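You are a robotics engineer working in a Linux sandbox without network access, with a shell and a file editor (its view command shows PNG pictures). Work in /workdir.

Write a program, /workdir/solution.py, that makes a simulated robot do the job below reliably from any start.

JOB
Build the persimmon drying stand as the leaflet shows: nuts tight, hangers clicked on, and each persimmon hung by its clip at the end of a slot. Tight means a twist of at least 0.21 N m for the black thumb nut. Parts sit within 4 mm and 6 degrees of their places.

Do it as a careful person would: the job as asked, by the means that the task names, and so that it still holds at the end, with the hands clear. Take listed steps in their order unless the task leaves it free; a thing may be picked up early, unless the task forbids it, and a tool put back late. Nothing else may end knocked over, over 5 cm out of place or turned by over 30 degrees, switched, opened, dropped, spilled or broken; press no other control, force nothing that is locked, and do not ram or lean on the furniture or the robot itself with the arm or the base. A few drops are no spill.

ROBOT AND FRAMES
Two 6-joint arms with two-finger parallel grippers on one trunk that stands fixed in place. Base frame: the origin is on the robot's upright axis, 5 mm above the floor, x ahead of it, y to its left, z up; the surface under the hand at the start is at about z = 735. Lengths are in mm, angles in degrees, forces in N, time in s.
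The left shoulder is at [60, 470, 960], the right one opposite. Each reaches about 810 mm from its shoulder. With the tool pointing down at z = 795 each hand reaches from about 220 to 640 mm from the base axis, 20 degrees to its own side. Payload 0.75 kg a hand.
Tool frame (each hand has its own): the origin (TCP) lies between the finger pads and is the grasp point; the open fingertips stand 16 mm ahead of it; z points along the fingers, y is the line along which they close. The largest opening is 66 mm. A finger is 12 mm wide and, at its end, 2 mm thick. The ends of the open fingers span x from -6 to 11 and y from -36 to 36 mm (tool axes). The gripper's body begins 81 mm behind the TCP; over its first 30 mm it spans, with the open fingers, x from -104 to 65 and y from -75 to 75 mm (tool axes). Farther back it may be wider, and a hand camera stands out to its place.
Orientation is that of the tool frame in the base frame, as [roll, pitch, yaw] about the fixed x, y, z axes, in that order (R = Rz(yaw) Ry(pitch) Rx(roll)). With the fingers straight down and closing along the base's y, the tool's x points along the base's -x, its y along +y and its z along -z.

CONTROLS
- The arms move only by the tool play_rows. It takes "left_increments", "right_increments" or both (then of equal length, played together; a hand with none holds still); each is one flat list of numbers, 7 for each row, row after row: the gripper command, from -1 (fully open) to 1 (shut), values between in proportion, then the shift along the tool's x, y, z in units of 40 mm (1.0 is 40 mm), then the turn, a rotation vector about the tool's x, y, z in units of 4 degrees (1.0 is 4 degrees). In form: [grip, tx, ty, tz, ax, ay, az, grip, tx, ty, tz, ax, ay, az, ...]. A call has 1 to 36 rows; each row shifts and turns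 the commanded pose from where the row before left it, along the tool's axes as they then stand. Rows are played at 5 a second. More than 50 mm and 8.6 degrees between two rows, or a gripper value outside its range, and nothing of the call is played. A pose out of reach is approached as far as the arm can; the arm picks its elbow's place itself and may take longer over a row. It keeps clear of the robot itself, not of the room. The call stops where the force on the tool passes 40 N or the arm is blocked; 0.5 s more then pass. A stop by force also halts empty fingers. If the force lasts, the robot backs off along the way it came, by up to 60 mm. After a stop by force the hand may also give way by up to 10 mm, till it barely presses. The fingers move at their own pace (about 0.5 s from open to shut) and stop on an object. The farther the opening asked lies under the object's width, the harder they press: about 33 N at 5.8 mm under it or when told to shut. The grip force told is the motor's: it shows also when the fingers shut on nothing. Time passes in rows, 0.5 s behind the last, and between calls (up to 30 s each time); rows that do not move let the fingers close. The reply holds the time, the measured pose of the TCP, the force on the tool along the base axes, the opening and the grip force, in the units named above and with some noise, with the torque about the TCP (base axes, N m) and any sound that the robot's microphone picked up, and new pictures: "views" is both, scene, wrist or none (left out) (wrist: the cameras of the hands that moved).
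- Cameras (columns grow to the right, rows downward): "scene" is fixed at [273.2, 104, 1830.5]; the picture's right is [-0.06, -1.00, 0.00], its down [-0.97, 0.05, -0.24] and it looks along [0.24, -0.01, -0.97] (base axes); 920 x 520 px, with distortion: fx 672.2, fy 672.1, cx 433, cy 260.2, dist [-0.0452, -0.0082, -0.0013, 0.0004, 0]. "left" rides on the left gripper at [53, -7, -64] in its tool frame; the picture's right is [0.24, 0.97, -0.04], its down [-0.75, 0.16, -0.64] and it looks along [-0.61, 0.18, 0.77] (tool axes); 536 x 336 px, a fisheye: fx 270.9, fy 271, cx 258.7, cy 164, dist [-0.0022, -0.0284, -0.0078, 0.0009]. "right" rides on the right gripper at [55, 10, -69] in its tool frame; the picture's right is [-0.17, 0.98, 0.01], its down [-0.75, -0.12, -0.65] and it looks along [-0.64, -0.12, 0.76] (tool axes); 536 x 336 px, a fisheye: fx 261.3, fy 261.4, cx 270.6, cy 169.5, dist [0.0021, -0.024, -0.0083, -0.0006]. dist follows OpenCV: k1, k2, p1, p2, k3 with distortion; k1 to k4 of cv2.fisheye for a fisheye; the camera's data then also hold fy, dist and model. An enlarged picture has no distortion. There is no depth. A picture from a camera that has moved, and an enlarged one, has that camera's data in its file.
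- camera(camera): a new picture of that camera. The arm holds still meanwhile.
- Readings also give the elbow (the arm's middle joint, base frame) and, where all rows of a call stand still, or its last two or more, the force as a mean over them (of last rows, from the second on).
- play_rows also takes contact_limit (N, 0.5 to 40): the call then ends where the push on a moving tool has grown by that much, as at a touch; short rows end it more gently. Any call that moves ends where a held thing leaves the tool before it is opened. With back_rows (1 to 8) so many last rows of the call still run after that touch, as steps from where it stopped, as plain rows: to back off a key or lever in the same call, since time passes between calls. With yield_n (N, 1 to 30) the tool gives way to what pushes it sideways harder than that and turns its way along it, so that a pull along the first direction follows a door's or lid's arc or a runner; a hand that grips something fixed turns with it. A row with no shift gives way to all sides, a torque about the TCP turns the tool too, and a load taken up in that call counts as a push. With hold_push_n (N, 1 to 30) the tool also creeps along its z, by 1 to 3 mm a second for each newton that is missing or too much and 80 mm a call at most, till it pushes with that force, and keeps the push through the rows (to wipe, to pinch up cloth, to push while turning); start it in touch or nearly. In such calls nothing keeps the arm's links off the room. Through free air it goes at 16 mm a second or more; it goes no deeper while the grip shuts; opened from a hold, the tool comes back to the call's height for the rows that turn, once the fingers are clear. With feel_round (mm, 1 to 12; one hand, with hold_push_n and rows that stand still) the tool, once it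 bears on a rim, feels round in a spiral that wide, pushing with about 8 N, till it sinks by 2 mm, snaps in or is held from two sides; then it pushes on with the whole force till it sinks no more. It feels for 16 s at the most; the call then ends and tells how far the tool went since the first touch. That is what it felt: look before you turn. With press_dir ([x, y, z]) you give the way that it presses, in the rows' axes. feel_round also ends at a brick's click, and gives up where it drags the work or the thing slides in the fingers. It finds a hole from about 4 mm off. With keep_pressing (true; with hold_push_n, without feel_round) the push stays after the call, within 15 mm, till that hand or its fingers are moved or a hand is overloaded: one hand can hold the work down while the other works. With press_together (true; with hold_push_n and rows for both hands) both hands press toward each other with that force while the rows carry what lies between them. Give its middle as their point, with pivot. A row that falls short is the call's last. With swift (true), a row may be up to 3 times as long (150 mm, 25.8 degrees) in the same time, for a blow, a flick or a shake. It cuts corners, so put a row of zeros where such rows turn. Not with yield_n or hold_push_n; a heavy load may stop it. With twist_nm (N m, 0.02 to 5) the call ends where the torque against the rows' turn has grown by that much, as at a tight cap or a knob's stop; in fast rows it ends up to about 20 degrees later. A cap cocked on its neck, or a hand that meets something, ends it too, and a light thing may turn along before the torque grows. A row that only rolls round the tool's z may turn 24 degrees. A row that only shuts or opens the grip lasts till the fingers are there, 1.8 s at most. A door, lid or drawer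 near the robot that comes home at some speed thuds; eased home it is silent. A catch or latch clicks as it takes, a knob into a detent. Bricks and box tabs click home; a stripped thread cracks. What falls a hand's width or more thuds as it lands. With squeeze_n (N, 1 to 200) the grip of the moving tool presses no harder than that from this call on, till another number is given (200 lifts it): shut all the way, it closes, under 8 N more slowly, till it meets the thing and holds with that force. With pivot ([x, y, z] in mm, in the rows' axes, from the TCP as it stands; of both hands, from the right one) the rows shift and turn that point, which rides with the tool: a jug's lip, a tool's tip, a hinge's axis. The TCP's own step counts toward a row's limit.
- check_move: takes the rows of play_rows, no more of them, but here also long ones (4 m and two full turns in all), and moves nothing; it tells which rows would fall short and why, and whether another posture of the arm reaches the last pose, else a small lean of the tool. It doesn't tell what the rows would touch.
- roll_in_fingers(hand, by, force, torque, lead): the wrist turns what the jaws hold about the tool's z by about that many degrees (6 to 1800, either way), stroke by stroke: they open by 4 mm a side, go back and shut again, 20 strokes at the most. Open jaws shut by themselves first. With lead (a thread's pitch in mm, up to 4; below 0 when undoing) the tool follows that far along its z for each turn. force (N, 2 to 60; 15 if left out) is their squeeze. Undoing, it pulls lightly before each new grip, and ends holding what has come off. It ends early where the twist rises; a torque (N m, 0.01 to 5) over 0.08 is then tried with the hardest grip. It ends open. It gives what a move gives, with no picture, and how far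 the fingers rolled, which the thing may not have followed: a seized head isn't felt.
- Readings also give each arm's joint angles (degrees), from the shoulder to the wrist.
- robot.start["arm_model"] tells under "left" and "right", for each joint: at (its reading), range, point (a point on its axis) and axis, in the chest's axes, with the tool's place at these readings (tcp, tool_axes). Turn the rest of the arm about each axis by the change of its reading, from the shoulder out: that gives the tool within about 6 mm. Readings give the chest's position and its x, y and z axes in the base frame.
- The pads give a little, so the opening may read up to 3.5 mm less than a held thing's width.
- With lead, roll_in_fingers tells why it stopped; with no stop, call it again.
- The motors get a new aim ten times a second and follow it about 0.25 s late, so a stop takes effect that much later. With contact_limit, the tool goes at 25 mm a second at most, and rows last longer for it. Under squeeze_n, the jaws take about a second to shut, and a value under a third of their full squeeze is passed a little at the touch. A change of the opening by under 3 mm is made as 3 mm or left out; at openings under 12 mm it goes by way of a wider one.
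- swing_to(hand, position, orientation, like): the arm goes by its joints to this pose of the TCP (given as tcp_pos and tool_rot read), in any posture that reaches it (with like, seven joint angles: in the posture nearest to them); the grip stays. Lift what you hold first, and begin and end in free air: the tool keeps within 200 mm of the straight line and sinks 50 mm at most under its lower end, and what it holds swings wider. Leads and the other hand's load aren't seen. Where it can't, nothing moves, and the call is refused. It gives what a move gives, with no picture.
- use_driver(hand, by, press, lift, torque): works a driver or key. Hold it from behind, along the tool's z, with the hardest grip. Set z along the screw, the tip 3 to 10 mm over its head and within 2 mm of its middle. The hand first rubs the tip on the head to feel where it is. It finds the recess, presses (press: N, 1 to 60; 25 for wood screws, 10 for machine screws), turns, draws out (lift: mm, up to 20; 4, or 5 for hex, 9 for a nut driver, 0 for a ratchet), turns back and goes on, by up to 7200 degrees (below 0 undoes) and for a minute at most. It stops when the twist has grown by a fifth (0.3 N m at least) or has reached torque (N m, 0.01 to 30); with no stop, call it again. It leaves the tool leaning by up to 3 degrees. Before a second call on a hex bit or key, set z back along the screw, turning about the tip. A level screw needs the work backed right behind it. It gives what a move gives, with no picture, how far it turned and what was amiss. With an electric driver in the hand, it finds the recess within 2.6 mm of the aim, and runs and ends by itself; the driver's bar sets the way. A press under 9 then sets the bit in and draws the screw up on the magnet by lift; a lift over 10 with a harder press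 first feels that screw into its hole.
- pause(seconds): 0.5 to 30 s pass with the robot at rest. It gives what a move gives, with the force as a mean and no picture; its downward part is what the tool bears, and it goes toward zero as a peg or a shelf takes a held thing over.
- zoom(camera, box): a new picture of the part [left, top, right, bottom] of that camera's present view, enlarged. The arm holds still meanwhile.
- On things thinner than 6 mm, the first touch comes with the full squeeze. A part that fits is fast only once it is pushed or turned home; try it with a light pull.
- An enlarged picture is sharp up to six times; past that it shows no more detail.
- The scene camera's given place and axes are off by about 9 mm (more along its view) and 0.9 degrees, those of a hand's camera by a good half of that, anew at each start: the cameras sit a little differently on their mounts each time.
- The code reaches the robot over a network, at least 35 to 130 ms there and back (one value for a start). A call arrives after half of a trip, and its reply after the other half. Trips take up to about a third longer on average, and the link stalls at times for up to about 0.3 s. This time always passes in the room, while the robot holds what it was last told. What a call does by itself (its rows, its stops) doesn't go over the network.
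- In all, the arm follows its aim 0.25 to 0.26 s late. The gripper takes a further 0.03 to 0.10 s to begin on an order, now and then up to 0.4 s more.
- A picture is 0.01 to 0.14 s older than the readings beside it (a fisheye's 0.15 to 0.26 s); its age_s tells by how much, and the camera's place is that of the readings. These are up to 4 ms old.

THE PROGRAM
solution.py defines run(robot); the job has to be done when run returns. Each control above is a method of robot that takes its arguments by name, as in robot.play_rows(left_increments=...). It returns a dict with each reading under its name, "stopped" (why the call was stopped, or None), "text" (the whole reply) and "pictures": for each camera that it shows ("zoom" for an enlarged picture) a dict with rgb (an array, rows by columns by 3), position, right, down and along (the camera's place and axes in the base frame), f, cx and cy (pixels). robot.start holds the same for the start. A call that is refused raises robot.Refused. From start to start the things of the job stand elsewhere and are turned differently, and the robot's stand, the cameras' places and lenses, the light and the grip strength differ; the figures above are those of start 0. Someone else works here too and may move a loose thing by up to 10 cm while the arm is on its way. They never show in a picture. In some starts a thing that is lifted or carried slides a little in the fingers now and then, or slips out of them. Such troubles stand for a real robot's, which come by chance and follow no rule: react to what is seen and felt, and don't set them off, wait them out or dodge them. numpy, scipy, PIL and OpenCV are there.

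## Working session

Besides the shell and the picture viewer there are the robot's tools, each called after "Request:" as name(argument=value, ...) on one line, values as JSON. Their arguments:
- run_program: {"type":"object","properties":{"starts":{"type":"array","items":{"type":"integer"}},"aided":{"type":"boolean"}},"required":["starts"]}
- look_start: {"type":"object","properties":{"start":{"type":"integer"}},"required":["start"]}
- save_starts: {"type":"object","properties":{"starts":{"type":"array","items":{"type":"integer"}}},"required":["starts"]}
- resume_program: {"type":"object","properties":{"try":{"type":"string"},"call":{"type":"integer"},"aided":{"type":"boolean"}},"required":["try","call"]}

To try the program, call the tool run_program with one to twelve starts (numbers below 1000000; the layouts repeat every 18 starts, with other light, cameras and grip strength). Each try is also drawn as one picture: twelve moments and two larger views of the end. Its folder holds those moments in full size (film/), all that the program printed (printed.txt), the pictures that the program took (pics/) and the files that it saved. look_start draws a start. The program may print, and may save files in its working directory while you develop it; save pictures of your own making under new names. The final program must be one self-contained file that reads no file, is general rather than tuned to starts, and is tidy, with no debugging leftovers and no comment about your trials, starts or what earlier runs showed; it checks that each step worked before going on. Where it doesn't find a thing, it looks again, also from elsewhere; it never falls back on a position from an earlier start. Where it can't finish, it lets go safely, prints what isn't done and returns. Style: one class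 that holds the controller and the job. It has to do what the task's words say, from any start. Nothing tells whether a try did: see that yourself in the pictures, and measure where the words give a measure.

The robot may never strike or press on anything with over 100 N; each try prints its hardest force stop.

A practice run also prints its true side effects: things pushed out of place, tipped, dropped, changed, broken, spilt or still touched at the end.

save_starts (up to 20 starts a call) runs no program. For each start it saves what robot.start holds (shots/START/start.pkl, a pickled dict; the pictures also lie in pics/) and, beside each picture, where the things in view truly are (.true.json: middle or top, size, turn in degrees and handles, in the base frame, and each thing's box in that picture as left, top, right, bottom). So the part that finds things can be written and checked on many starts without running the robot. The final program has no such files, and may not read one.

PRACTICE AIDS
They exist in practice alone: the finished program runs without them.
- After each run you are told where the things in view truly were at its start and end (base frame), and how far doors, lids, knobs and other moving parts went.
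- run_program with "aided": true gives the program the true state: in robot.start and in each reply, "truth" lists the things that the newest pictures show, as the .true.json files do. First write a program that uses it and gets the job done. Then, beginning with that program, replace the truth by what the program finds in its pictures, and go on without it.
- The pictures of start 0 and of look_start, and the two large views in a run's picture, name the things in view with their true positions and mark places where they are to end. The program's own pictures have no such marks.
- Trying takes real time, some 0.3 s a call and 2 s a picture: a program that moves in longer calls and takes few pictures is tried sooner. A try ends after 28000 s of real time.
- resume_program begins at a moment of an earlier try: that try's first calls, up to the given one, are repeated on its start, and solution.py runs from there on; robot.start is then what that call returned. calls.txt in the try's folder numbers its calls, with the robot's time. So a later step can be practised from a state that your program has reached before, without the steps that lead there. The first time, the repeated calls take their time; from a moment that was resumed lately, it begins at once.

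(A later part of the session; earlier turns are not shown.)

```bash
cd /workdir; cat src/50_seeing.py src/60_moving.py
```

```text
    # ---- seeing

    def snap(self, camera, points, margin=10.0):
        """An enlarged picture of these points, in a list that is empty if they are out of view."""
        lens = self.lenses[camera]
        size = np.array(lens['rgb'].shape[1::-1])
        points = carry(inverse(self.where(camera + ' camera')), np.atleast_2d(points))
        points = points[in_view(lens, points) & (unit(points)[:, 2] > 0.7)]
        if not len(points):
            return []
        pixels = project(lens, points)
        border = np.clip(margin * lens['f'] / np.linalg.norm(points, axis=1, keepdims=True), 12, 45)
        low, high = (pixels - border).min(0), (pixels + border).max(0)
        grow = np.maximum(size[1] / 5 - (high - low), 0) / 2
        corners = [int(v) for v in (*np.maximum(low - grow, 0), *np.minimum(high + grow, size - 1))]
        picture = dict(self.robot.zoom(camera=camera, box=corners)['pictures']['zoom'])
        picture.update(camera=camera + ' camera', joints=dict(self.joints),
                       openings={hand: self.opening(hand) for hand in SIDE},
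                       light=max(np.percentile(picture['rgb'][::4, ::4].max(-1), 80), 90))
        self.drift(self.joints)
        return [picture]

    def measure(self, names, picture, root, within, shrink):
        """Yields the marks of each body: how the whitened state moves them, the edges near them and their weights."""
        joints, scenery = picture['joints'], self.scenery(picture)
        camera, sway = self.where(picture['camera'], joints), self.twists(picture['camera'], joints)
        for name in names:
            for solids, T in self.bodies([name], picture):
                marks = outline(picture, solids, inverse(camera) @ T, scenery, most=100 + 200 // len(names))
                points, count = marks['points'], len(marks['points'])
                if count < 12:
                    continue
                depth, density = points[:, 2:], picture['f'] / points[:, 2]
                slope = np.column_stack([marks['across'], -(marks['across'] * points[:, :2] / depth).sum(1)])
                slope, points = density[:, None] * slope @ camera[:3, :3].T, carry(camera, points)
                slopes = np.hstack([slope, np.cross(points, slope)]) @ (self.twists(name, joints) - sway)
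                slopes[:, 0] = (slope * (points - T[:3, 3])).sum(1) / self.scale * (name not in SIDE)
                slopes = slopes @ root
                noise = np.maximum(0.7, (0.2 if name in SIDE else 0.35) * density)
                span = np.percentile(np.minimum(3 * np.linalg.norm(slopes, axis=1), within * density), 80)
                span = max(min(span, 130) * shrink, 4 * np.median(noise))
                where, strength = edges_near(picture, marks, span)
                yield dict(slopes=slopes, where=where, strength=strength, weight=np.full(count, min(0.3, 25 / count)),
                           wide=np.maximum(span / 3, noise), narrow=np.maximum(span / 12 * (shrink > 0), noise),
                           border=marks['sides'][:, 0] != marks['sides'][:, 1])

    def fit(self, names, pictures, within=80.0, least=0.5, head_start=0.0):
        """Fits the edges of parts or fingers to pictures, and updates the filter if they fit. Gives how well, or 0."""
        memory = self.remember()
        root = np.linalg.cholesky(self.covariance + 1e-10 * np.eye(len(self.covariance)))
        moved = head_start / np.diag(root)
        for shrink in (1, 0.35, 0.12, 0) if within > 5 else (1, 0.4, 0):
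            found = [m for picture in pictures for m in self.measure(names, picture, root, within, shrink)]
            if not found:
                self.recall(memory)
                return 0
            m = {key: np.concatenate([one[key] for one in found]) for key in found[0]}
            effect = m['slopes'] * (np.sqrt(m['weight']) / m['narrow'])[:, None]
            sizes, axes = np.linalg.eigh(effect.T @ effect)
            axes = axes[:, sizes >= min(0.003, sizes[-1])]
            starts = self.random.normal(size=(30 if shrink == 1 and within > 5 else 1, axes.shape[1]))
            starts[0] = moved @ axes
            state, information, met = match_edges(m['slopes'] @ axes, m['where'] + (m['slopes'] @ moved)[:, None],
                                                  m['strength'], m['weight'], m['wide'], m['narrow'], starts)
            self.correct(root @ (axes @ state - moved))
            moved = axes @ state
        weight = m['weight'] * np.where(m['border'], 1, 0.2)
        quality = met @ weight / (weight.sum() + 0.5)
        if quality < least or moved @ moved > 30 + len(state):
            self.recall(memory)
            return 0
        gained = root @ axes
        self.covariance -= gained @ (np.eye(len(state)) - np.linalg.inv(information)) @ gained.T
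        self.covariance = (self.covariance + self.covariance.T) / 2
        return quality

    def unexplained(self, kind, pictures, points):
        """Which points have a kind's colour in the pictures without being part of something known."""
        votes, views = np.zeros(len(points)), np.zeros(len(points))
        for picture in pictures:
            there = carry(inverse(self.where(picture['camera'], picture['joints'])), points)
            like = likeness(picture, colours_at(picture, project(picture, there)[None], 2)[0], SHAPES[kind][0]['material'])
            seen = in_view(picture, there)
            votes, views = votes + seen * like, views + seen
        return votes > 0.45 * views

    def candidates(self, kind, pictures, area, attitudes):
        """Poses within an area of the table at which a kind's outline shows in the pictures, the likeliest first."""
        solids, extent = SHAPES[kind], np.ptp(SKINS[kind], axis=0)
        found = []
        for attitude in attitudes:
            reach = max(3.0, 0.04 * (np.abs(attitude[:2, :3]) @ extent).max())
            base = self.sized(self.where('table') @ attitude)
            grid = np.array(list(product(*(np.arange(a, b, 1.7 * reach) for a, b in area.T), [0.0])))
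            core = carry(base, solids[0]['middle'])
            grid = grid[self.unexplained(kind, pictures, grid + core)]
            tiles = np.floor(grid / (30 * reach))
            for tile in np.unique(tiles, axis=0):
                spots = grid[(tiles == tile).all(1)]
                middle = spots.mean(0)
                views = []
                for picture in pictures:
                    view = inverse(self.where(picture['camera'], picture['joints']))
                    if in_view(picture, carry(view, middle + core), 15):
                        views.append((np.linalg.norm(carry(view, middle + core)) / picture['f'], len(views), picture, view))
                period = PERIOD[kind] if tilt_of(attitude) < 1 else 360
                for yaw in np.arange(0, period, 9) if period > 20 else [0]:
                    turned = flat_pose(0, 0, 0, yaw) @ base
                    score, count = np.zeros(len(spots)), 20
                    for _, _, picture, view in sorted(views)[:3]:
                        marks = outline(picture, solids, view @ shifted(turned, middle), most=70)
                        border = (marks['sides'] == AIR).any(1)
                        if border.sum() < 8:
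                            continue
                        there = marks['points'][border, None] + (spots - middle) @ view[:3, :3].T
                        step = reach * picture['f'] / there[..., 2].mean()
                        pixels, across = project(picture, there), step * marks['across'][border, None]
                        before, after = (colours_at(picture, pixels + s * across, step / 2) for s in (-1, 1))
                        seen = in_view(picture, there)
                        score += (seen * contrast(before, after)**3 * fitness(picture, before, after, marks['sides'][border])).sum(0)
                        count += seen.sum(0)
                    score /= count
                    found += [(score[i], flat_pose(*spots[i], yaw) @ attitude) for i in np.argsort(-score)[:12]]
        found.sort(key=lambda item: -item[0])
        chosen = []
        for score, T in found:
            if score > 0.25 and len(chosen) < 30 and all(gap(T, other)[0] > 12 for other in chosen):
                chosen.append(T)
        return chosen

    def search(self, names, pictures, area=WORK_AREA, fallen=False):
        """Looks for parts of one kind in the pictures."""
        kind, names = kind_of(names[0]), list(names)
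        attitudes = [flat_pose(0, 0, 26 * self.scale * (kind == 'post'))]
        spread = ON_TABLE * max(4.0, 0.03 * np.ptp(SKINS[kind][:, 0]))
        rated = []
        for T in self.candidates(kind, pictures, area, attitudes):
            if len(rated) < 2 * len(names) + 3 and self.is_vacant(kind, self.where('table') @ T):
                memory = self.remember()
                self.put(names[0], 'table', T, spread)
                rated.append((self.fit(names[:1], pictures), self.local[names[0]]))
                self.recall(memory)
        for quality, T in sorted(rated, key=lambda item: -item[0]):
            if names and quality and self.is_vacant(kind, self.where('table') @ T):
                self.put(names[0], 'table', T, spread)
                if self.fit(names[:1], pictures):
                    names.pop(0)
                else:
                    self.forget(names[0])
        return not names

    def is_vacant(self, kind, T):
        others = [name for name in self.known() if {kind, kind_of(name)} != {'post', 'block'}]
        core = SHAPES[kind][0]['middle']
        return distance(self.bodies(others), carry(self.sized(T), core + 0.7 * (SKINS[kind] - core))) > 0

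    def overview(self):
        """Pictures of the whole work area by the scene camera, with the hands out of its way."""
        for hand in SIDE:
            self.swing(hand, [self.parking(hand)])
        xs, ys = np.linspace(*WORK_AREA[:, 0], 3), np.linspace(*WORK_AREA[:, 1], 4)
        areas = [WORK_AREA] + [np.array([xs[i:i + 2], ys[j:j + 2]]).T for i, j in product(range(2), range(3))]
        return [picture for area in areas
                for picture in self.snap('scene', list(product(*np.linspace(*area, 9).T, [TABLE_HEIGHT])), 50)]

    def survey(self):
        """Finds all parts, and calibrates cameras and arms on them."""
        for hand in SIDE:
            self.anchor(hand)
        pictures = self.overview()
        self.search_missing(pictures)
        for hand, side in SIDE.items():
            for i, (x, y, height, heading, lean, bank) in enumerate(SURVEY):
                view = pose((x, side * y, TABLE_HEIGHT + height), tool_axes(side * heading, lean, side * bank))
                self.swing(hand, [backward(hand, view)])
                if i < 2:
                    pictures += self.snap(hand, carry(self.where(hand), [(0, -33, 8), (0, 33, 8)]), 20)
                    self.fit([hand], pictures[-1:])
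                pictures += self.snap(hand, list(product(*np.linspace(*WORK_AREA, 20).T, [TABLE_HEIGHT])))
                self.fit(self.known(), pictures[-1:])
            self.swing(hand, [self.parking(hand)])
        self.sort_out(pictures)
        self.face('sole', 90)

    def search_missing(self, pictures):
        for kind in COUNT:
            missing = [name for name in self.parts if kind_of(name) == kind and name not in self.parent]
            if missing:
                self.search(missing, pictures)

    def sort_out(self, pictures):
        """Fits everything afresh to all pictures at once, and replaces the finds that they don't bear out."""
        self.doubt_everything()
        head_start = self.corrections.copy()
        for name in [*self.parts, *SIDE]:
            head_start[self.slot[name]] = 0
        self.fit([*self.known(), *SIDE], pictures, within=5, head_start=head_start)
        self.covariance *= 4
        for name in self.known():
            memory = self.remember()
            confirmed = self.fit([name], pictures, within=3)
            self.recall(memory)
            if not confirmed:
                self.forget(name)
        self.search_missing(pictures)

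    # ---- moving

    def opening(self, hand):
        return self.reply[hand + '_opening']

    def note(self, reply):
        self.reply = reply
        self.joints = {hand: backward(hand, read_pose(reply, hand)) for hand in SIDE}

    def play(self, aims, **options):
        """Commands a list of joint angles for each given hand, one for each row."""
        paths = {hand: [forward(hand, self.aim[hand])] for hand in aims}
        for row in zip(*aims.values()):
            steps = [(path, path[-1], forward(hand, q)) for (hand, path), q in zip(paths.items(), row)]
            count = 1 + int(max(max(np.divide(gap(A, B), (48, 8.3))) for _, A, B in steps))
            for path, A, B in steps:
                path += [blend(A, B, (i + 1) / count) for i in range(count)]
        rows = {hand: [[self.jaws[hand], *D[:3, 3] / 40, *turn_of(D) / 4] for D in np.linalg.solve(path[:-1], path[1:])]
                for hand, path in paths.items()}
        for first in range(0, max(map(len, rows.values())), 36):
            self.note(self.robot.play_rows(**options, **{hand + '_increments': np.ravel(rows[hand][first:first + 36]).tolist()
                                                         for hand in aims}))
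            if self.reply['stopped']:
                self.aim.update({hand: self.joints[hand] for hand in aims})
                raise RuntimeError(f"the arm was stopped: {self.reply['stopped']}")
        self.aim.update({hand: aims[hand][-1] for hand in aims})

    def anchor(self, hand):
        """Rows count from the last command; this makes it a known one, at which the arm rests."""
        self.aim[hand] = self.joints[hand] + self.slack[hand].mean(0) * burden(hand, self.joints[hand])
        T = forward(hand, self.aim[hand])
        self.note(self.robot.swing_to(hand=hand, position=T[:3, 3].tolist(), like=self.reply[hand + '_joint angles'],
                                      orientation=Rotation.from_matrix(T[:3, :3]).as_euler('xyz', degrees=True).tolist()))

    def lag(self, hand, q):
        return np.choose(self.sense[hand], self.slack[hand]) * burden(hand, q)

    def learn(self, hand, moved):
        """Notes how far the joints that have just moved freely stay behind their command."""
        q = self.joints[hand]
        error = (self.aim[hand] - q - self.lag(hand, q)) / burden(hand, q)
        self.slack[hand][self.sense[hand], range(6)] += moved * np.clip(error, -1, 1) * [0.1, 0.35, 0.15, 0.05, 0.05, 0.05]

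    def lead(self, hand, path):
        """Commands that take the joints along a path in spite of their friction."""
        turns = np.asarray(path) - self.joints[hand]
        first = turns[(np.abs(turns) > STIR).argmax(0), range(6)]
        self.sense[hand] = np.where(np.abs(first) > STIR, first > 0, self.sense[hand])
        q = self.joints[hand]
        aims = [q + self.lag(hand, q)]
        for following in path:
            moving = (np.abs(following - q) > STIR) | ((following > q) == self.sense[hand])
            self.sense[hand], q = np.where(moving, following > q, self.sense[hand]), np.where(moving, following, q)
            aims.append(q + self.lag(hand, q))
        return aims

    def swing(self, hand, stations, pace=34.0):
        """Goes by the joints through stations, starting and ending softly, and comes to rest."""
        stations = np.array([self.joints[hand], *stations])
        fine = np.concatenate([np.linspace(a, b, 8, endpoint=False) for a, b in zip(stations, stations[1:])] + [stations[-1:]])
        poses = [forward(hand, q) for q in fine]
        rows = np.cumsum([0] + [max(np.divide(gap(A, B), (pace, pace / 5.5))) + 1e-6 for A, B in zip(poses, poses[1:])])
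        count = int(rows[-1]) + 4
        speed = np.minimum(np.minimum(np.arange(count) + 0.5, count - 0.5 - np.arange(count)) / 3, 1)
        progress = np.cumsum(speed) / speed.sum() * rows[-1]
        aims = self.lead(hand, np.column_stack([np.interp(progress, rows, angles) for angles in fine.T]))
        self.play({hand: aims + aims[-1:] * 2})
        self.learn(hand, np.abs(aims[-1] - aims[-4]) > 3 * STIR)

    def parking(self, hand):
        return backward(hand, pose((150, 260 * SIDE[hand], TABLE_HEIGHT + 290), tool_axes(-65 * SIDE[hand])))

    def glide(self, hand, T, pace=14.0):
        """Goes straight to a pose."""
        stations = [self.angles(hand, blend(self.where(hand), T, t)) for t in (0.25, 0.5, 0.75, 1)]
        self.swing(hand, np.clip(stations, *STOPS), pace)

    def miss(self, hand, T, keys):
        """How far points that ride with the hand are from where a pose of the hand would put them."""
        return carry(T, keys) - carry(self.where(hand), keys)

    def nudge(self, hand, T, keys):
        """One small step toward a pose, caring most for some points of the tool and sparing the sticky shoulder."""
        q, care = self.joints[hand], np.array([1, 1, 0.6]) / np.sqrt(len(keys))
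        slopes = [jacobian(hand, q, point) for point in carry(forward(hand, q), keys)]
        rows = [care[:, None] * J[:3] for J in slopes] + [0.5 * slopes[0][3:]]
        errors = [*(care * self.miss(hand, T, keys)), 0.5 * turn_of(T @ inverse(self.where(hand))), np.zeros(6)]
        for reluctance in (0.5, 50):
            damping = np.diag([0.3, reluctance, 0.3, 0.1, 0.1, 0.1])
            step = 0.85 * np.linalg.lstsq(np.vstack(rows + [damping]), np.concatenate(errors), rcond=None)[0]
            if (step[1] > 0) == self.sense[hand][1] or abs(step[1]) > 0.35:
                break
        lag = self.lag(hand, q)
        self.sense[hand] = np.where(np.abs(step) > STIR, step > 0, self.sense[hand])
        self.play({hand: [self.aim[hand] + step + 0.9 * (self.lag(hand, q) - lag)]})
        self.learn(hand, (self.joints[hand] - q) * (2 * self.sense[hand] - 1) > STIR)

    def settle(self, hand, T, keys=(PAD,), tolerance=1.0):
        for _ in range(8):
            if np.linalg.norm(self.miss(hand, T, keys), axis=1).max() < tolerance:
                return
            self.nudge(hand, T, keys)

    def creep(self, hand, T, keys, tolerance=0.7):
        """Sinks to a pose in small steps, starting over from a little higher till it arrives in line."""
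        for attempt in range(30):
            miss = self.miss(hand, T, keys)
            height = -miss[:, 2].mean()
            if height < 0.8 and np.linalg.norm(miss[:, :2], axis=1).max() < tolerance * (1 + attempt / 20):
                return
            self.nudge(hand, shifted(T, (5 if height < -0.8 else height - np.clip(height / 2, 0.5, 4)) * UP), keys)

    def push(self, hand, T, most, wiggle=0.0, least=0.0):
        """Sinks to a pose, pressing harder while it is held up, with a force between least and most at the end.

        Gives how far above the pose it stops.
        """
        self.sense[hand] = (self.angles(hand, shifted(T, -UP)) > self.angles(hand, T)).astype(int)
        lag = np.where([0, 1, 1, 0, 1, 0], self.lag(hand, self.joints[hand]), self.slack[hand].mean(0))
        force, step, left = 0.0, 2.5, self.where(hand)[2, 3] - T[2, 3]
        for _ in range(40):
            height, q = left, self.angles(hand, shifted(T, max(left - step, min(left - 1.5, -1)) * UP))
            shakes = [turn(a * UP) @ X * wiggle for a in range(0, 360, 60) if wiggle and force > 4 and left > 2]
            self.play({hand: [q + lag + give(hand, q, shake - force * UP) for shake in (*shakes, 0)]})
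            left = self.where(hand)[2, 3] - T[2, 3]
            stalled = height - left < 0.5
            if left < -4 or stalled and force >= (least if left < 1.5 else most):
                break
            force = min(force + 3, most) if stalled else max(force - 2 * max(height - left - step, 0), 0)
            step = np.clip(1.5 * (height - left), 2, 5)
        self.play({hand: [self.joints[hand] + lag]})
        return left

    def set_jaws(self, hand, opening, squeeze=200):
        self.jaws[hand] = float(np.clip(1 - opening / 33, -1, 1))
        self.play({hand: [self.aim[hand]] * 3}, squeeze_n=squeeze)

    def load(self, hand):
        return next((name for name in self.known() if self.parent[name] == hand), None)

    def hull(self, opening):
        return np.concatenate([PALM_SKIN, *(points + s * opening / 2 * Y for s, points in FINGER_SKIN.items())])

    def obstacles(self, without=(), hand=None):
        """The solids in a hand's way: the robot's plinth, the parts and the other hand."""
        bodies = [PLINTH, *self.bodies([name for name in self.known() if name not in without])]
        return bodies + (self.bodies([OTHER[hand]]) + [(PALM + BRACKET, self.where(OTHER[hand]))] if hand else [])

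    def room(self, obstacles, points, far=30.0):
        return min(distance(obstacles, points, far), points[:, 2].min() - self.where('table')[2, 3])

    def raised(self, hand, q, height):
        """The posture with the hand at least that high over the table, drawn in if the arm is too short."""
        T = forward(hand, q)
        T[2, 3] = max(T[2, 3], TABLE_HEIGHT + height)
        wrist = T[:3, 3] - LINKS[4, 0] * T[:3, 2] - SHOULDER[hand]
        T[:2, 3] -= max(np.linalg.norm(wrist[:2]) - np.sqrt(598**2 - wrist[2]**2), 0) * unit(wrist[:2])
        return np.clip(backward(hand, T), *LIMITS)

    def travel(self, hand, goal):
        """Goes to a posture on the lowest of some arched ways that keeps clear of everything."""
        load, start = self.load(hand), self.joints[hand]
        points, obstacles = self.hull(self.opening(hand)), self.obstacles([load], hand)
        if load:
            points = np.concatenate([points, carry(self.sized(self.local[load]), SKINS[kind_of(load)])])

        def room_at(q):
            return self.room(obstacles, carry(self.where(hand, {hand: q}), points))

        ends = [(forward(hand, q), room_at(q)) for q in (start, goal)]
        best, chosen = -np.inf, None
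        for first, second in sorted(product((0, 140, 210, 280, 340), repeat=2), key=sum):
            stations = [start, self.raised(hand, start, first), self.raised(hand, goal, second), goal]
            spare = np.inf
            for q in (q for a, b in zip(stations, stations[1:]) for q in np.linspace(a, b, int(np.abs(b - a).max() / 2.5))):
                wanted = min(25, *(room - 1 + 0.15 * gap(forward(hand, q), T)[0] for T, room in ends))
                spare = min(spare, room_at(q) - wanted)
                if spare < best:
                    break
            if spare > best:
                best, chosen = spare, stations
            if best > 0:
                break
        self.swing(hand, chosen[1:], 22.0 if load else 34.0)

    def park(self, hand):
        if gap(forward(hand, self.joints[hand]), forward(hand, self.parking(hand)))[0] > 25:
            self.travel(hand, self.parking(hand))
```

```bash
cd /workdir; cat src/70_handling.py src/80_job.py src/90_run.py; cat dev/drive.py; cat solution.py
```

```text
    # ---- handling parts

    def look(self, names, cameras, focus=None, margin=8.0):
        """Takes pictures of the first part, or of some points, and fits all the parts. Gives those that fit."""
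        focus = self.point(names[0], SKINS[kind_of(names[0])]) if focus is None else focus
        pictures = [picture for camera in cameras for picture in self.snap(camera, focus, margin)]
        return [name for name in names if self.fit([name], pictures)]

    def watch(self, hand, points):
        """Takes a hand to where its camera sees some points from the side, between its open fingers."""
        points = np.atleast_2d(points)
        target, eye = points.mean(0), self.local[hand + ' camera'][:3, 3]
        heading = np.degrees(np.arctan2(*(target - SHOULDER[hand])[1::-1]))
        obstacles, hull, options = self.obstacles((), hand), self.hull(66), []
        for skew, lean, reach in product(range(-60, 61, 15), (0, 15, 25, 35), (200, 240, 280, 330)):
            R = tool_axes(heading + skew, lean)
            T = pose(target - R @ (eye - reach * unit(eye)), R)
            camera, q = carry(T, eye), self.angles(hand, T)
            if np.isfinite(strain(q)) and self.room(obstacles, carry(T, hull), 45.0) >= 45:
                hits = cast([(solids, shifted(S, -camera)) for solids, S in obstacles], unit(points - camera))[0]
                hidden = np.mean(hits < np.linalg.norm(points - camera, axis=1) - 20)
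                options.append((10 * hidden + strain(q) + reach / 200 - lean / 25, len(options), q))
        if options:
            self.set_jaws(hand, 66)
            self.travel(hand, min(options)[2])

    def plan(self, name, place, goal, entry, straight=False, dearest=np.inf):
        """The best hand, grip, width and final tool pose that take a part from a place to a goal, or None.

        The part comes in by way of the goal shifted by entry. A straight grip lies along the part's upright axis.
        """
        kind, options = kind_of(name), []
        ways = [(tool, width, cost) for tool, width, cost in grips(kind, round(self.scale, 3), tuple(-place[2, :3].round(1)))
                if cost < dearest and (not straight or tool[2, 2] < -0.999)]
        if not ways:
            return None
        tools, widths, costs = (np.array(column) for column in zip(*ways))
        goals = np.array([flat_pose(*goal[:3, 3], yaw) @ pose(rotation=goal[:3, :3]) for yaw in range(0, 360, PERIOD[kind])])
        starts, ends = place @ tools, goals[:, None] @ tools

        def stations(T, shift):
            return T, T @ BACK_OFF, shifted(T, shift)

        for hand in SIDE:
            total = costs + sum(0.3 * strain(self.angles(hand, T)) for T in stations(starts, LIFT))
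            total = total + sum(0.7 * strain(self.angles(hand, T)) for T in stations(ends, entry))
            options += [(total[i, j], hand, i, j) for i, j in np.argwhere(np.isfinite(total))]
        obstacles, best, chosen = self.obstacles([name]), np.inf, None

        def crowding(T, j):
            room = self.room(obstacles, carry(T, self.hull(widths[j] + GAPE)))
            return np.inf if room < 0.5 else 3 / (room + 1)

        at_start = {}
        for total, hand, i, j in sorted(options):
            if total > best - 0.8:
                break
            if j not in at_start:
                at_start[j] = crowding(starts[j], j)
            total += at_start[j]
            total += crowding(ends[i, j], j) if total < best else 0
            if total < best:
                best, chosen = total, (hand, tools[j], widths[j], ends[i, j])
        return chosen

    def pick(self, name, hand, grip, width):
        """Takes a part by a grip and lifts it."""
        self.park(OTHER[hand])
        self.set_jaws(hand, width + GAPE)
        self.travel(hand, self.angles(hand, self.where(name) @ grip @ BACK_OFF))
        self.doubt(name, 1.5 * ON_TABLE)
        if not self.look([name], [hand]):
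            self.forget(name)
            raise RuntimeError(f'the {name} is not where it was')
        T = self.where(name) @ grip
        self.glide(hand, T @ pose(-5 * UP))
        self.settle(hand, T)
        self.set_jaws(hand, 0, FRUIT_SQUEEZE if kind_of(name) == 'persimmon' else 200)
        if not -5 < self.opening(hand) - width < 3:
            self.let_go(hand, width)
            self.forget(name)
            raise RuntimeError(f'the fingers did not close on the {name}')
        held = inverse(self.where(hand)) @ self.where(name)
        held[1, 3] -= (held @ grip)[1, 3]
        self.put(name, hand, held, 1.0)
        self.glide(hand, shifted(self.where(hand), LIFT), 8.0)
        self.check_load(hand)

    def check_load(self, hand, *others, focus=None):
        """Sees how the part sits in the hand, and where other parts in the same view are."""
        name = self.load(hand)
        self.doubt(name, IN_HAND)
        if self.opening(hand) < 6 or name not in self.look([name, *others], [hand], focus):
            raise RuntimeError(f'the {name} has slipped')

    def let_go(self, hand, width):
        self.set_jaws(hand, width + GAPE)
        self.glide(hand, self.where(hand) @ BACK_OFF)

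    def release(self, hand, parent, spread):
        """Leaves the held part where it is, as a piece of its parent."""
        name = self.load(hand)
        self.put(name, parent, inverse(self.where(parent)) @ self.where(name), spread)
        self.let_go(hand, self.opening(hand))

    def tool_for(self, hand, goal):
        """The pose of the hand that puts its part at a goal, in the nearest of the turns that look alike."""
        name = self.load(hand)
        off = yaw_of(self.where(name) @ inverse(goal))
        yaw = off - wrap(off, PERIOD[kind_of(name)])
        return flat_pose(*goal[:3, 3], yaw) @ pose(rotation=goal[:3, :3]) @ inverse(self.local[name])

    def carry_over(self, name, plan, entry):
        hand, grip, width, end = plan
        self.pick(name, hand, grip, width)
        self.travel(hand, self.angles(hand, shifted(end, entry)))
        return hand

    def set_down(self, name, places, parent='table', suits=lambda place: True):
        """Moves a part to the first of some places that is free, within reach and suits. Tells if there was one."""
        obstacles = self.obstacles([name, parent])
        for place in places:
            if distance(obstacles, carry(self.sized(place), SKINS[kind_of(name)])) < 16:
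                continue
            if plan := suits(place) and self.plan(name, self.where(name), place, LIFT):
                hand = self.carry_over(name, plan, LIFT)
                self.check_load(hand)
                T = self.tool_for(hand, place)
                self.glide(hand, shifted(T, 5 * UP))
                self.push(hand, T, 6)
                self.release(hand, parent, 1.5)
                self.look([name], [hand])
                return True
        return False

    def spots(self, name, near):
        """Upright places for a part all over the table, the nearest to a point first."""
        grid = sorted(product(range(270, 640, 25), range(-500, 501, 25)), key=lambda xy: np.linalg.norm(xy - near[:2]))
        return [self.where('table') @ flat_pose(x, y, 0, yaw_of(self.where(name))) for x, y in grid]

    def within_reach(self, kind, goal, entry, straight=False):
        """A loose part of a kind, and the plan that takes it to a goal. It is set down nearer if need be."""
        loose = sorted((name for name in self.known(kind) if name not in self.fitted.values()),
                       key=lambda name: np.linalg.norm(self.where(name)[:2, 3] - HOME))
        if not loose:
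            raise RuntimeError(f'no {kind} is to be seen')

        def good_plan(name, place):
            return self.plan(name, place, goal, entry, straight, MAKESHIFT)

        for name in loose:
            if plan := good_plan(name, self.where(name)):
                return name, plan
        name = loose[0]
        spots = self.spots(name, (self.where(name) + goal)[:3, 3] / 2)
        if not self.set_down(name, spots, suits=lambda place: good_plan(name, place)):
            self.set_down(name, [self.seat('sole', 0, y, SOLE_TOP) for y in (-40, 40)], 'sole')
            self.set_down(name, spots, suits=lambda place: good_plan(name, place))
        if plan := good_plan(name, self.where(name)):
            return name, plan
        raise RuntimeError(f'the {name} cannot be brought to its place')

    def fetch(self, kind, goal, entry, straight=False):
        """Brings a loose part of a kind to the goal shifted by entry. Gives the hand that holds it."""
        return self.carry_over(*self.within_reach(kind, goal, entry, straight), entry)

    # ---- the steps of the job

    def seat(self, name, x=0.0, y=0.0, z=0.0, yaw=0.0):
        """The pose at a point of a part's nominal shape."""
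        return self.where(name) @ flat_pose(*self.scale * np.array([x, y, z]), yaw)

    def face(self, name, yaw):
        """Of the two ways round that look alike, takes a part to lie the one nearer to this yaw."""
        if abs(wrap(yaw_of(self.where(name)) - yaw)) > 90:
            self.put(name, self.parent[name], self.local[name] @ flat_pose(0, 0, 0, 180), 0.5 * ON_TABLE + 0.1)

    def towing_way(self):
        """Poses of the sole on its way to where both arms reach it, clear of the block that holds the posts."""
        start, block, ways = self.where('sole'), self.bodies(self.known('block')), []
        for y, bend in product((0, 15, 30), (1, 2, 4)):
            end = self.where('table') @ flat_pose(HOME[0], y, 0, 90)
            way = [shifted(blend(start, end, t), (t**bend - t) * (end[1, 3] - start[1, 3]) * Y) for t in np.linspace(0, 1, 30)]
            ways.append((min(distance(block, carry(self.sized(T), SKINS['sole']), 20) for T in way[2:]), -len(ways), way))
        return max(ways)[2]

    def towing_poses(self, hand, way):
        """Poses of a hand whose shut fingers stay in the socket on its side while the sole goes a way."""
        options, obstacles, hull = [], self.obstacles(['sole', 'beam']), self.hull(0)
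        for roll, skew, extra in product(range(-90, 91, 30), range(-45, 46, 15), (-6, 0, 12, 24)):
            poses = []
            for T in way:
                mouth = carry(self.sized(T), (SIDE[hand] * SPAN, 0, SOLE_TOP))
                out = mouth - SHOULDER[hand]
                lean = np.interp(np.linalg.norm(out[:2]), (520, 670, 760), (extra, 31 + extra, 60))
                axes = tool_axes(np.degrees(np.arctan2(out[1], out[0])) + skew, lean) @ turn(roll * UP)
                poses.append(pose(mouth, axes) @ pose((-2.5, 0, 12 * np.cos(RAD * lean) - TIP)))
            room = min(self.room(obstacles, carry(T, hull[hull[:, 2] < -20])) for T in (poses[0] @ BACK_OFF, *poses[::3]))
            cost = strain(self.angles(hand, np.array(poses))).max() + abs(roll) / 90 + abs(skew) / 40 + abs(extra) / 20
            options.append((cost - min(room, 20) / 2, len(options), poses))
        return min(options)[2]

    def clear_way(self, way):
        """Lays the beam on the sole, and sets aside whatever else lies in the sole's way."""
        swept = [(SHAPES['sole'][:1], self.sized(shifted(T, -5 * UP))) for T in way]

        def room(name, place):
            return distance(swept, carry(self.sized(place), SKINS[kind_of(name)]))

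        for name in self.known()[::-1]:
            if self.parent[name] != 'table' or kind_of(name) in ('sole', 'block', 'post') or room(name, self.where(name)) > 18:
                continue
            if name == 'beam':
                self.set_down(name, [self.seat('sole', 0, y, SOLE_TOP) for y in (56, -56)], 'sole')
            else:
                self.set_down(name, self.spots(name, self.where(name)[:3, 3]), suits=lambda place: room(name, place) > 28)

    def draw_sole_near(self):
        """The nuts have to be turned from straight above, which the arms can only do near the robot."""
        if np.less(gap(self.where('sole'), self.towing_way()[-1]), (16, 6)).all():
            return
        self.clear_way(self.towing_way())
        for hand in SIDE:
            self.set_jaws(hand, 0)
            self.travel(hand, self.angles(hand, self.towing_poses(hand, self.towing_way())[0] @ BACK_OFF))
        self.doubt('sole', 1.5 * ON_TABLE)
        for hand in SIDE:
            if not self.look(['sole'], [hand], self.point('sole', (SIDE[hand] * SPAN, 0, SOLE_TOP)), 60):
                raise RuntimeError('the sole is not where it was')
        way = self.towing_way()
        poses = {hand: self.towing_poses(hand, way) for hand in SIDE}
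        for hand in SIDE:
            self.glide(hand, poses[hand][0] @ pose(-16 * UP))
            self.settle(hand, poses[hand][0] @ pose(-14 * UP), tolerance=1.5)
            self.glide(hand, poses[hand][0], 6.0)
        pull = 4 * unit(way[-1][:3, 3] - way[0][:3, 3]) - 3 * UP
        self.play({hand: [q + give(hand, q, pull) for q in self.lead(hand, self.angles(hand, np.array(poses[hand])))]
                   for hand in SIDE})
        self.play({hand: [self.joints[hand]] * 2 for hand in SIDE})
        left, right = (carry(self.where(hand), PAD) for hand in SIDE)
        yaw = np.degrees(np.arctan2(*(left - right)[1::-1]))
        self.put('sole', 'table', flat_pose(*(left + right)[:2] / 2, 0, yaw), [6, 6, 0.2, 0.1, 0.1, 2])
        for hand in SIDE:
            self.glide(hand, shifted(self.where(hand), 70 * UP))
        self.doubt('beam', [5, 15, 0, 0, 0, 3])
        if 'sole' not in self.look(['sole', 'beam'], ['scene', *SIDE]):
            raise RuntimeError('the sole did not follow the fingers')

    def line_up(self, hand, goal, height, keys, *others):
        """Brings the held part to a height over a goal by sight, caring most for some points of its nominal shape."""
        name = self.load(hand)
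        self.doubt('sole', ON_TABLE)
        self.check_load(hand, *others)
        self.glide(hand, shifted(self.tool_for(hand, goal()), (height + 7) * UP))
        self.doubt(name, 0.3 * IN_HAND)
        for key in keys:
            self.look([name, *others], [hand, OTHER[hand]], self.point(name, key) - np.outer((0, 20), UP), 25)
        T = self.tool_for(hand, goal())
        self.creep(hand, shifted(T, height * UP), carry(self.sized(self.local[name]), keys))
        return T

    def set_post(self, side):
        def goal():
            return self.seat('sole', side * SPAN, 0, SOLE_TOP)

        depth = self.scale * TENON
        hand = self.fetch('post', goal(), (depth + 20) * UP)
        name = self.load(hand)
        T = self.line_up(hand, goal, depth + 1.5, [(0, 0, -TENON)], 'sole')
        left = self.push(hand, T, 21, wiggle=2.5, least=9)
        self.release(hand, 'sole', 1.5)
        self.doubt('sole', ON_TABLE)
        self.look([name, 'sole'], [hand, 'scene'])
        self.fitted['post', side] = name


    def stud_tips(self):
        return np.array([self.point(self.fitted['post', side], STUD_TOP * UP) for side in (-1, 1)])

    def mount_beam(self):
        def goal():
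            right, left = self.stud_tips()
            return flat_pose(*(left + right) / 2 - depth * UP, np.degrees(np.arctan2(*(left - right)[1::-1])))

        depth, posts = self.scale * STUD, self.known('post')
        hand = self.fetch('beam', goal(), (depth + 22) * UP)
        self.watch(OTHER[hand], self.stud_tips()[int(hand == 'right')])
        T = self.line_up(hand, goal, depth + 1.5, [(-SPAN, 0, 0), (SPAN, 0, 0)], *posts, 'sole')
        left = self.push(hand, T, 18, wiggle=2.0, least=6)
        self.release(hand, 'sole', 1.5)
        self.doubt('sole', ON_TABLE)
        self.look(['beam', 'sole', *posts], [*SIDE, 'scene'])
        self.face('beam', 90)
        self.fitted['beam'] = 'beam'

def run(robot):
    StandBuilder(robot).build()
"""Runs steps with checkpoints, for resume_program."""
from dbg import *
import traceback
class Proxy:
    def __init__(s,robot,n=0): s._r=robot; s.n=n; s.start=robot.start; s.Refused=robot.Refused; s.B=None
    def __getattr__(s,k):
        f=getattr(s._r,k)
        def g(**a):
            s.n+=1; r=f(**a)
            if r.get('truth') and k in('zoom','camera'): s.B.truth=r['truth']
            return r
        return g
def rr(v,n=1): return '['+' '.join(f'{x:.{n}f}' for x in np.ravel(v))+']'
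class Drv(Dbg):
    trace=False
    def ck(s,tag):
        pickle.dump({k:v for k,v in s.__dict__.items() if k not in('robot','f','pics','t0')}|dict(n=s.robot.n),open(f'ck_{tag}.pkl','wb')); s.log('CK',tag,s.robot.n)
    def look(s,names,cameras,*a,**k):
        s.keep=True; s.pics=[]; before=s.remember(); r=super().look(names,cameras,*a,**k)
        for p in s.pics: s.overlay(p,[n for n in names if n in s.parent],f"ov_{p['id']:03d}.jpg")
        if s.pics: pickle.dump((before,names,[{k:v for k,v in p.items() if k!='blurred'} for p in s.pics]),open(f"lk_{s.pics[0]['id']:03d}.pkl",'wb'))
        s.log('look',*[f"{n} d{rr((s.local[n]-before[1][n])[:3,3])}{gap(s.local[n],before[1][n])[1]:.1f}"+''.join(' e'+rr(e) for _,e in s.compare([n])) for n in r])
        return r
    def play(s,aims,**k):
        super().play(aims,**k)
        for h in aims: open('lags.txt','a').write(' '.join(map(str,[SIDE[h],*s.joints[h].round(2),*(s.aim[h]-s.joints[h]).round(2),*s.reply[h+'_force'],*s.reply[h+'_wrist_torque']]))+'\n')
        if s.trace:
            for h in aims: s.log('   ',h[0],rr(s.where(h)[:3,3]),'lag',rr(s.aim[h]-s.joints[h],2),'F',rr(s.reply[h+'_force'],0),'o',s.opening(h),s.reply.get('sound') or '')
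    def settle(s,hand,T,keys=(PAD,),**k):
        n=s.robot.n; m=s.miss(hand,T,keys); super().settle(hand,T,keys,**k); s.log('settle',s.robot.n-n,rr(m),rr(s.miss(hand,T,keys)),gap(T,s.where(hand))[1])
    def creep(s,hand,T,keys,**k):
        n=s.robot.n; super().creep(hand,T,keys,**k); s.log('creep',s.robot.n-n,rr(s.miss(hand,T,keys)),gap(T,s.where(hand))[1])
    def push(s,hand,T,*a,**k):
        n=s.robot.n; t=s.trace; s.trace=s.tracepush; r=super().push(hand,T,*a,**k); s.trace=t; s.log('push',s.robot.n-n,r,rr(s.miss(hand,T,[PAD]))); return r
    tracepush=False
    def pick(s,name,hand,grip,width):
        s.log('PICK',name,hand,'lean',round(180-tilt_of(grip)),'w',width); super().pick(name,hand,grip,width); s.log('held',s.opening(hand),rr((s.local[name]@grip)[:3,3]),rr(turn_of(s.local[name]@grip)))
def session(robot,steps,resume=None):
    P=Proxy(robot)
    if resume:
        d=pickle.load(open('/workdir/runs/%s/ck_%s.pkl'%resume,'rb')); P.n=d.pop('n'); B=Drv.__new__(Drv); B.__dict__.update(d)
        B.robot=P; B.f=open('log.txt','w'); B.t0=time.time(); B.pics=[]; B.trace=B.tracepush=False
    else: B=Drv(P)
    P.B=B
    try: steps(B)
    except Exception: B.log(traceback.format_exc(limit=-3))
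    B.ck('end')
import sys; sys.path.insert(0,'/workdir/dev')
from drive import *
def steps(B):
    B.within_reach('nut',B.seat('sole',SPAN,0,SOLE_TOP+POST_TOP+BEAM_TOP),30*UP,True); B.ck('share')
    for s in (-1,1): B.tracepush=s>0; B.set_post(s); B.ck(f'post{s}')
    B.mount_beam(); B.ck('beam')
    B.log(B.slack)
def run(robot): session(robot,steps,('021_start0','tow'))
```

```bash
cd /workdir; cat dev/dbg.py; cat tools/ed.py tools/ov; ls runs; ls runs/023_start0 | head -80; tail -40 runs/023_start0/log.txt | cut -c1-260
```

```text
"""Development wrapper: logging, truth comparison, overlays."""
import os
os.environ['OMP_NUM_THREADS']='1'; os.environ['OPENBLAS_NUM_THREADS']='1'
import glob, pickle, time, types, sys
from PIL import Image
core = types.ModuleType('core'); SRC=''.join(open(f).read() for f in sorted(glob.glob('/workdir/src/*.py')))
import linecache; linecache.cache['core.py']=(len(SRC),None,SRC.splitlines(True),'core.py')
exec(compile(SRC,'core.py','exec'),core.__dict__); sys.modules['core']=core
from core import *
np.set_printoptions(precision=2, suppress=True, linewidth=220)
def truth_things(tr):
    out=[]
    for t in tr or []:
        k=t['name'].split()[-1]
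        if k in COUNT: out.append((k,np.array(t['centre']),t['yaw']+(90 if k in('hanger','block') else 0),t['tilt']))
    return out
class Dbg(StandBuilder):
    draw=False; keep=False
    def __init__(self, robot, out='log.txt'):
        self.f=open(out,'w') if out else sys.stdout; self.pics=[]; self.t0=time.time(); self.count=0; self.truth=robot.start.get('truth'); self.quiet=0
        super().__init__(robot)
    def log(self,*a): print(f"[{time.time()-self.t0:4.0f} {self.reply['clock']:5.0f}]",*[round(float(x),2) if isinstance(x,(float,np.floating)) else x for x in a],file=self.f,flush=True)
    def overlay(self,p,names=None,fn=None,hands=False):
        im=p['rgb'].copy(); view=inverse(self.where(p['camera'],p['joints']))
        for n in names or self.known():
            m=outline(p,SHAPES[kind_of(n)],view@self.sized(self.where(n,p['joints'])),self.scenery(p),most=500,spacing=5)
            for u,v in np.round(m['pixels']).astype(int): im[v,u]=(255,0,255)
        if hands:
            for solids,T in self.scenery(p)[len(self.known()):]:
                for s in solids:
                    for e in s['edges']:
                        P=carry(T,np.linspace(*s['corners'][e],20)); P=P[P[:,2]>5]
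                        if len(P)>1: cv2.polylines(im,[np.round(project(p,P)).astype(np.int32)],False,(255,255,0))
        if p['camera']!='scene camera': im=im[::-1,::-1]
        if fn: Image.fromarray(im).save(fn)
        return im
    def compare(self,names=None):
        th=truth_things(self.truth); out=[]
        for n in names or self.parts:
            if n not in self.parent: out.append((n,None)); continue
            k=kind_of(n); S=SKINS[k]; c=self.point(n,(S.min(0)+S.max(0))/2); T=self.where(n)
            c2=[t for t in th if t[0]==k]
            if not c2: continue
            t=min(c2,key=lambda t:np.linalg.norm(t[1]-c))
            out.append((n,np.r_[c-t[1],wrap(yaw_of(T)-t[2],PERIOD[k]) if k!='persimmon' else 0,tilt_of(T)-t[3]]))
        return out
    def snap(self,*a,**k):
        r=super().snap(*a,**k)
        for p in r:
            p['id']=self.count; self.count+=1
            if self.keep: self.pics.append(p)
        return r
    def fit(self,names,pictures,*a,**k):
        q=super().fit(names,pictures,*a,**k)
        if not self.quiet: print(f"{names[0] if len(names)==1 else len(names)}@{','.join(str(p['id'])+p['camera'][0] for p in pictures) if len(pictures)<5 else 'all'}:{q:.2f}",end=' ',file=self.f)
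        return q
    def search(self,names,pictures,*a,**k):
        t=time.time(); r=super().search(names,pictures,*a,**k)
        if not self.quiet: self.log('search',names[0],r,time.time()-t)
        return r
    def save(self,fn='data.pkl'):
        pickle.dump(dict(start=self.robot.start,pics=[{k:v for k,v in p.items() if k!='blurred'} for p in self.pics],memory=self.remember()),open(fn,'wb'))
"""Tiny editing helpers for src/*.py"""
import glob,re
def _files(): return sorted(glob.glob('/workdir/src/*.py'))
def rep(a,b):
    hits=[f for f in _files() if a in open(f).read()]
    assert len(hits)==1 and open(hits[0]).read().count(a)==1,('match',a[:60],hits)
    s=open(hits[0]).read(); open(hits[0],'w').write(s.replace(a,b))
def fn(text,name=None):
    """replace the function/method with that name by text ('' deletes)"""
    text=text.strip('\n'); name=name or re.search(r'def (\w+)',text).group(1); n=0
    for f in _files():
        L=open(f).read().split('\n')
        for i,l in enumerate(L):
            m=re.match(r'( {0,4})def %s\('%name,l)
            if m:
                ind=len(m.group(1)); j=i+1
                while j<len(L) and (not L[j].strip() or len(L[j])-len(L[j].lstrip())>ind): j+=1
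                if text:
                    while not L[j-1].strip(): j-=1
                L[i:j]=text.split('\n') if text else ([] if j<len(L) else ['']); open(f,'w').write('\n'.join(L)); n+=1; break
    assert n==1,(name,n)
#!/bin/bash
# ov RUN cols width id...
r=$(ls -d /workdir/runs/$1* | head -1); c=$2; w=$3; shift 3; fs=""; for i in "$@"; do fs="$fs $r/ov_$(printf %03d $i).jpg"; done; python3 /workdir/tools/mont.py /workdir/tmp/a.jpg $c $w $fs
002_start16
002_start2
003_start16
004_start15
004_start16
004_start2
005_start15
006_start15
007_start15
009_start0
009_start16
009_start2
010_start2
011_start0
011_start15
011_start16
011_start2
012_start0
013_start0
014_start0
015_start0
016_start0
017_start0
018_start0
019_start0
020_start0
021_start0
022_start0
023_start0
calls.txt
ck_beam.pkl
ck_end.pkl
ck_post-1.pkl
ck_post1.pkl
ck_share.pkl
film
film.png
lags.txt
lk_048.pkl
lk_049.pkl
lk_050.pkl
lk_051.pkl
lk_052.pkl
lk_053.pkl
lk_054.pkl
lk_055.pkl
lk_056.pkl
lk_057.pkl
lk_058.pkl
lk_059.pkl
lk_061.pkl
lk_063.pkl
lk_064.pkl
lk_065.pkl
lk_066.pkl
lk_068.pkl
lk_070.pkl
lk_071.pkl
lk_072.pkl
lk_073.pkl
lk_075.pkl
lk_076.pkl
log.txt
ov_048.jpg
ov_049.jpg
ov_050.jpg
ov_051.jpg
ov_052.jpg
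ov_053.jpg
ov_054.jpg
ov_055.jpg
ov_056.jpg
ov_057.jpg
ov_058.jpg
ov_059.jpg
ov_060.jpg
ov_061.jpg
ov_062.jpg
ov_063.jpg
ov_064.jpg
ov_065.jpg
ov_066.jpg
ov_067.jpg
ov_068.jpg
ov_069.jpg
ov_070.jpg
ov_071.jpg
ov_072.jpg
ov_073.jpg
ov_074.jpg
ov_075.jpg
ov_076.jpg
ov_077.jpg
ov_078.jpg
pics
printed.txt
solution.py
[ 156   509]     r [360.0 138.6 848.6] lag [0.01 0.14 -0.88 0.10 0.15 0.03] F [-5 -9 4] o 26.5 
[ 157   510]     r [359.4 137.6 842.4] lag [0.00 0.21 -0.94 -0.16 0.68 0.43] F [-2 -1 3] o 26.5 
[ 159   511]     r [360.0 137.1 835.0] lag [0.16 -0.29 -0.69 -0.02 -0.32 0.29] F [-6 -10 3] o 26.5 
[ 160   512]     r [360.1 137.4 830.9] lag [0.16 -0.04 -0.56 0.06 -0.59 0.02] F [-5 -7 4] o 26.5 
[ 161   513]     r [360.3 137.5 829.7] lag [0.15 0.13 -0.65 0.13 -0.52 -0.06] F [-6 -12 6] o 26.5 
[ 162   513]     r [360.4 137.5 829.7] lag [0.16 0.08 -0.63 0.11 -0.50 -0.03] F [-6 -11 6] o 26.5 
[ 163   514]     r [360.5 138.9 829.2] lag [0.09 0.45 -0.51 -0.45 0.37 0.35] F [0 0 9] o 26.5 
[ 164   515]     r [360.6 138.8 829.3] lag [0.11 0.94 -0.23 -0.55 0.46 0.34] F [0 0 10] o 26.5 
[ 165   516]     r [360.7 138.7 829.3] lag [0.12 1.39 0.05 -0.68 0.59 0.36] F [0 0 12] o 26.5 
[ 166   517]     r [360.5 139.1 829.1] lag [0.02 -0.35 -0.36 -0.13 0.01 0.15] F [2 2 9] o 26.5 
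[ 166   517] push 12 0.95 [-0.3 0.0 -0.8]
post 1@68r,69s:0.92 sole@68r,69s:0.95 [ 170   521] look post 1 d[-0.4 0.4 0.3]0.3 e[4.5 -1.7 0.7 -0.4 0.0] sole d[-0.2 -0.2 -0.0]0.0 e[3.7 -1.6 0.3 -0.2 0.1]
[ 170   521] CK post1 283
[ 170   521] PICK beam left lean 15 w 29.43
beam@70l:0.89 [ 176   534] look beam d[0.7 -0.1 -0.0]0.0 e[4.0 -0.2 0.6 -0.2 0.1]
[ 178   538] settle 2 [0.7 -1.9 -4.7] [0.1 0.5 -0.4] 0.48
beam@71l:0.78 [ 183   543] look beam d[-0.2 -0.1 -0.3]0.3 e[3.9 0.1 0.4 -0.5 -0.0]
[ 183   543] held 28.6 [0.9 0.0 -0.3] [0.3 0.3 -0.4]
beam@72l:0.81 post 1@72l:0.00 post 2@72l:0.00 sole@72l:0.85 [ 192   553] look beam d[0.0 -0.0 0.1]0.1 e[3.6 -1.0 0.7 -0.2 -0.4] sole d[0.0 0.1 -0.0]0.0 e[3.7 -1.5 0.3 -0.2 0.1]
beam@73l,74r:0.76 post 1@73l,74r:0.85 post 2@73l,74r:0.89 sole@73l,74r:0.93 [ 195   555] look beam d[-0.5 0.1 -0.5]0.3 e[3.6 -0.8 1.1 -0.2 0.6] post 1 d[-0.0 0.0 -0.1]0.0 e[4.4 -1.5 0.6 -0.4 0.1] post 2 d[0.0 -0.0 0.1]0.0 e[2.6 -1.3 1.2 0.0 0.0] sole d[-0.1 0.
beam@75r:0.61 post 1@75r:0.72 post 2@75r:0.00 sole@75r:0.00 [ 196   555] look beam d[-0.1 0.0 0.3]0.1 e[3.6 -0.9 0.5 -0.1 0.4] post 1 d[-0.0 -0.0 0.0]0.0 e[4.4 -1.5 0.7 -0.4 0.1]
[ 199   561] creep 6 [0.2 0.1 0.4 0.4 0.1 0.1] 0.35
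[ 200   562]     l [357.2 8.0 926.6] lag [-0.08 -0.33 -0.65 0.21 0.12 0.04] F [2 -3 2] o 28.6 
[ 201   563]     l [358.0 7.7 921.4] lag [-0.09 -0.26 -0.43 0.10 0.03 0.03] F [1 -1 3] o 28.6 
[ 201   563]     l [357.5 8.6 916.0] lag [-0.07 -0.18 -0.57 -0.02 -0.09 -0.09] F [1 -3 4] o 28.6 
[ 202   564]     l [358.0 8.4 911.2] lag [-0.09 -0.24 -0.36 -0.04 -0.24 -0.06] F [2 -2 3] o 28.6 
[ 203   565]     l [358.0 8.7 906.6] lag [-0.08 -0.14 -0.50 -0.14 -0.13 0.00] F [2 -2 3] o 28.6 
[ 204   566]     l [358.0 8.6 901.6] lag [-0.07 -0.17 -0.52 -0.15 -0.07 0.04] F [2 -2 2] o 28.6 
[ 205   567]     l [358.2 8.6 897.6] lag [-0.11 -0.11 -0.44 -0.08 -0.15 -0.10] F [2 -2 6] o 28.6 
[ 206   568]     l [358.2 8.6 897.6] lag [-0.11 -0.08 -0.38 -0.08 -0.24 -0.08] F [2 -2 5] o 28.6 
[ 207   568]     l [358.3 8.3 897.7] lag [-0.11 0.28 -0.15 0.04 -0.11 -0.11] F [0 1 7] o 28.6 
[ 208   569]     l [358.3 8.4 897.6] lag [-0.12 0.65 0.06 0.10 -0.04 -0.13] F [2 -1 12] o 28.6 
[ 209   570]     l [358.3 8.3 897.5] lag [0.01 -0.30 -0.33 -0.02 -0.10 0.11] F [2 -2 6] o 28.6 
[ 209   570] push 11 0.61 [-0.9 -0.7 -0.5]
beam@76l,77r,78s:0.74 sole@76l,77r,78s:0.92 post 1@76l,77r,78s:0.81 post 2@76l,77r,78s:0.71 [ 213   574] look beam d[-0.1 0.2 0.0]0.1 e[3.3 -1.2 0.4 -0.2 0.1] sole d[0.1 -0.4 -0.0]0.0 e[3.6 -1.8 0.1 -0.1 0.1] post 1 d[-0.0 -0.0 0.1]0.1 e[4.4 -1.9 0.6 -0.4 0.1]
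[ 213   574] CK beam 323
[ 213   574] {'left': array([[-0.15, -2.34, -1.08, -0.13, -0.13, -0.12],
       [ 0.14, -0.27, -0.33,  0.13,  0.36,  0.1 ]]), 'right': array([[-0.06, -2.32, -1.03, -0.16, -0.13,  0.  ],
       [ 0.2 , -0.25, -0.32,  0.14,  0.27,  0.17]])}
[ 213   574] CK end 323
```

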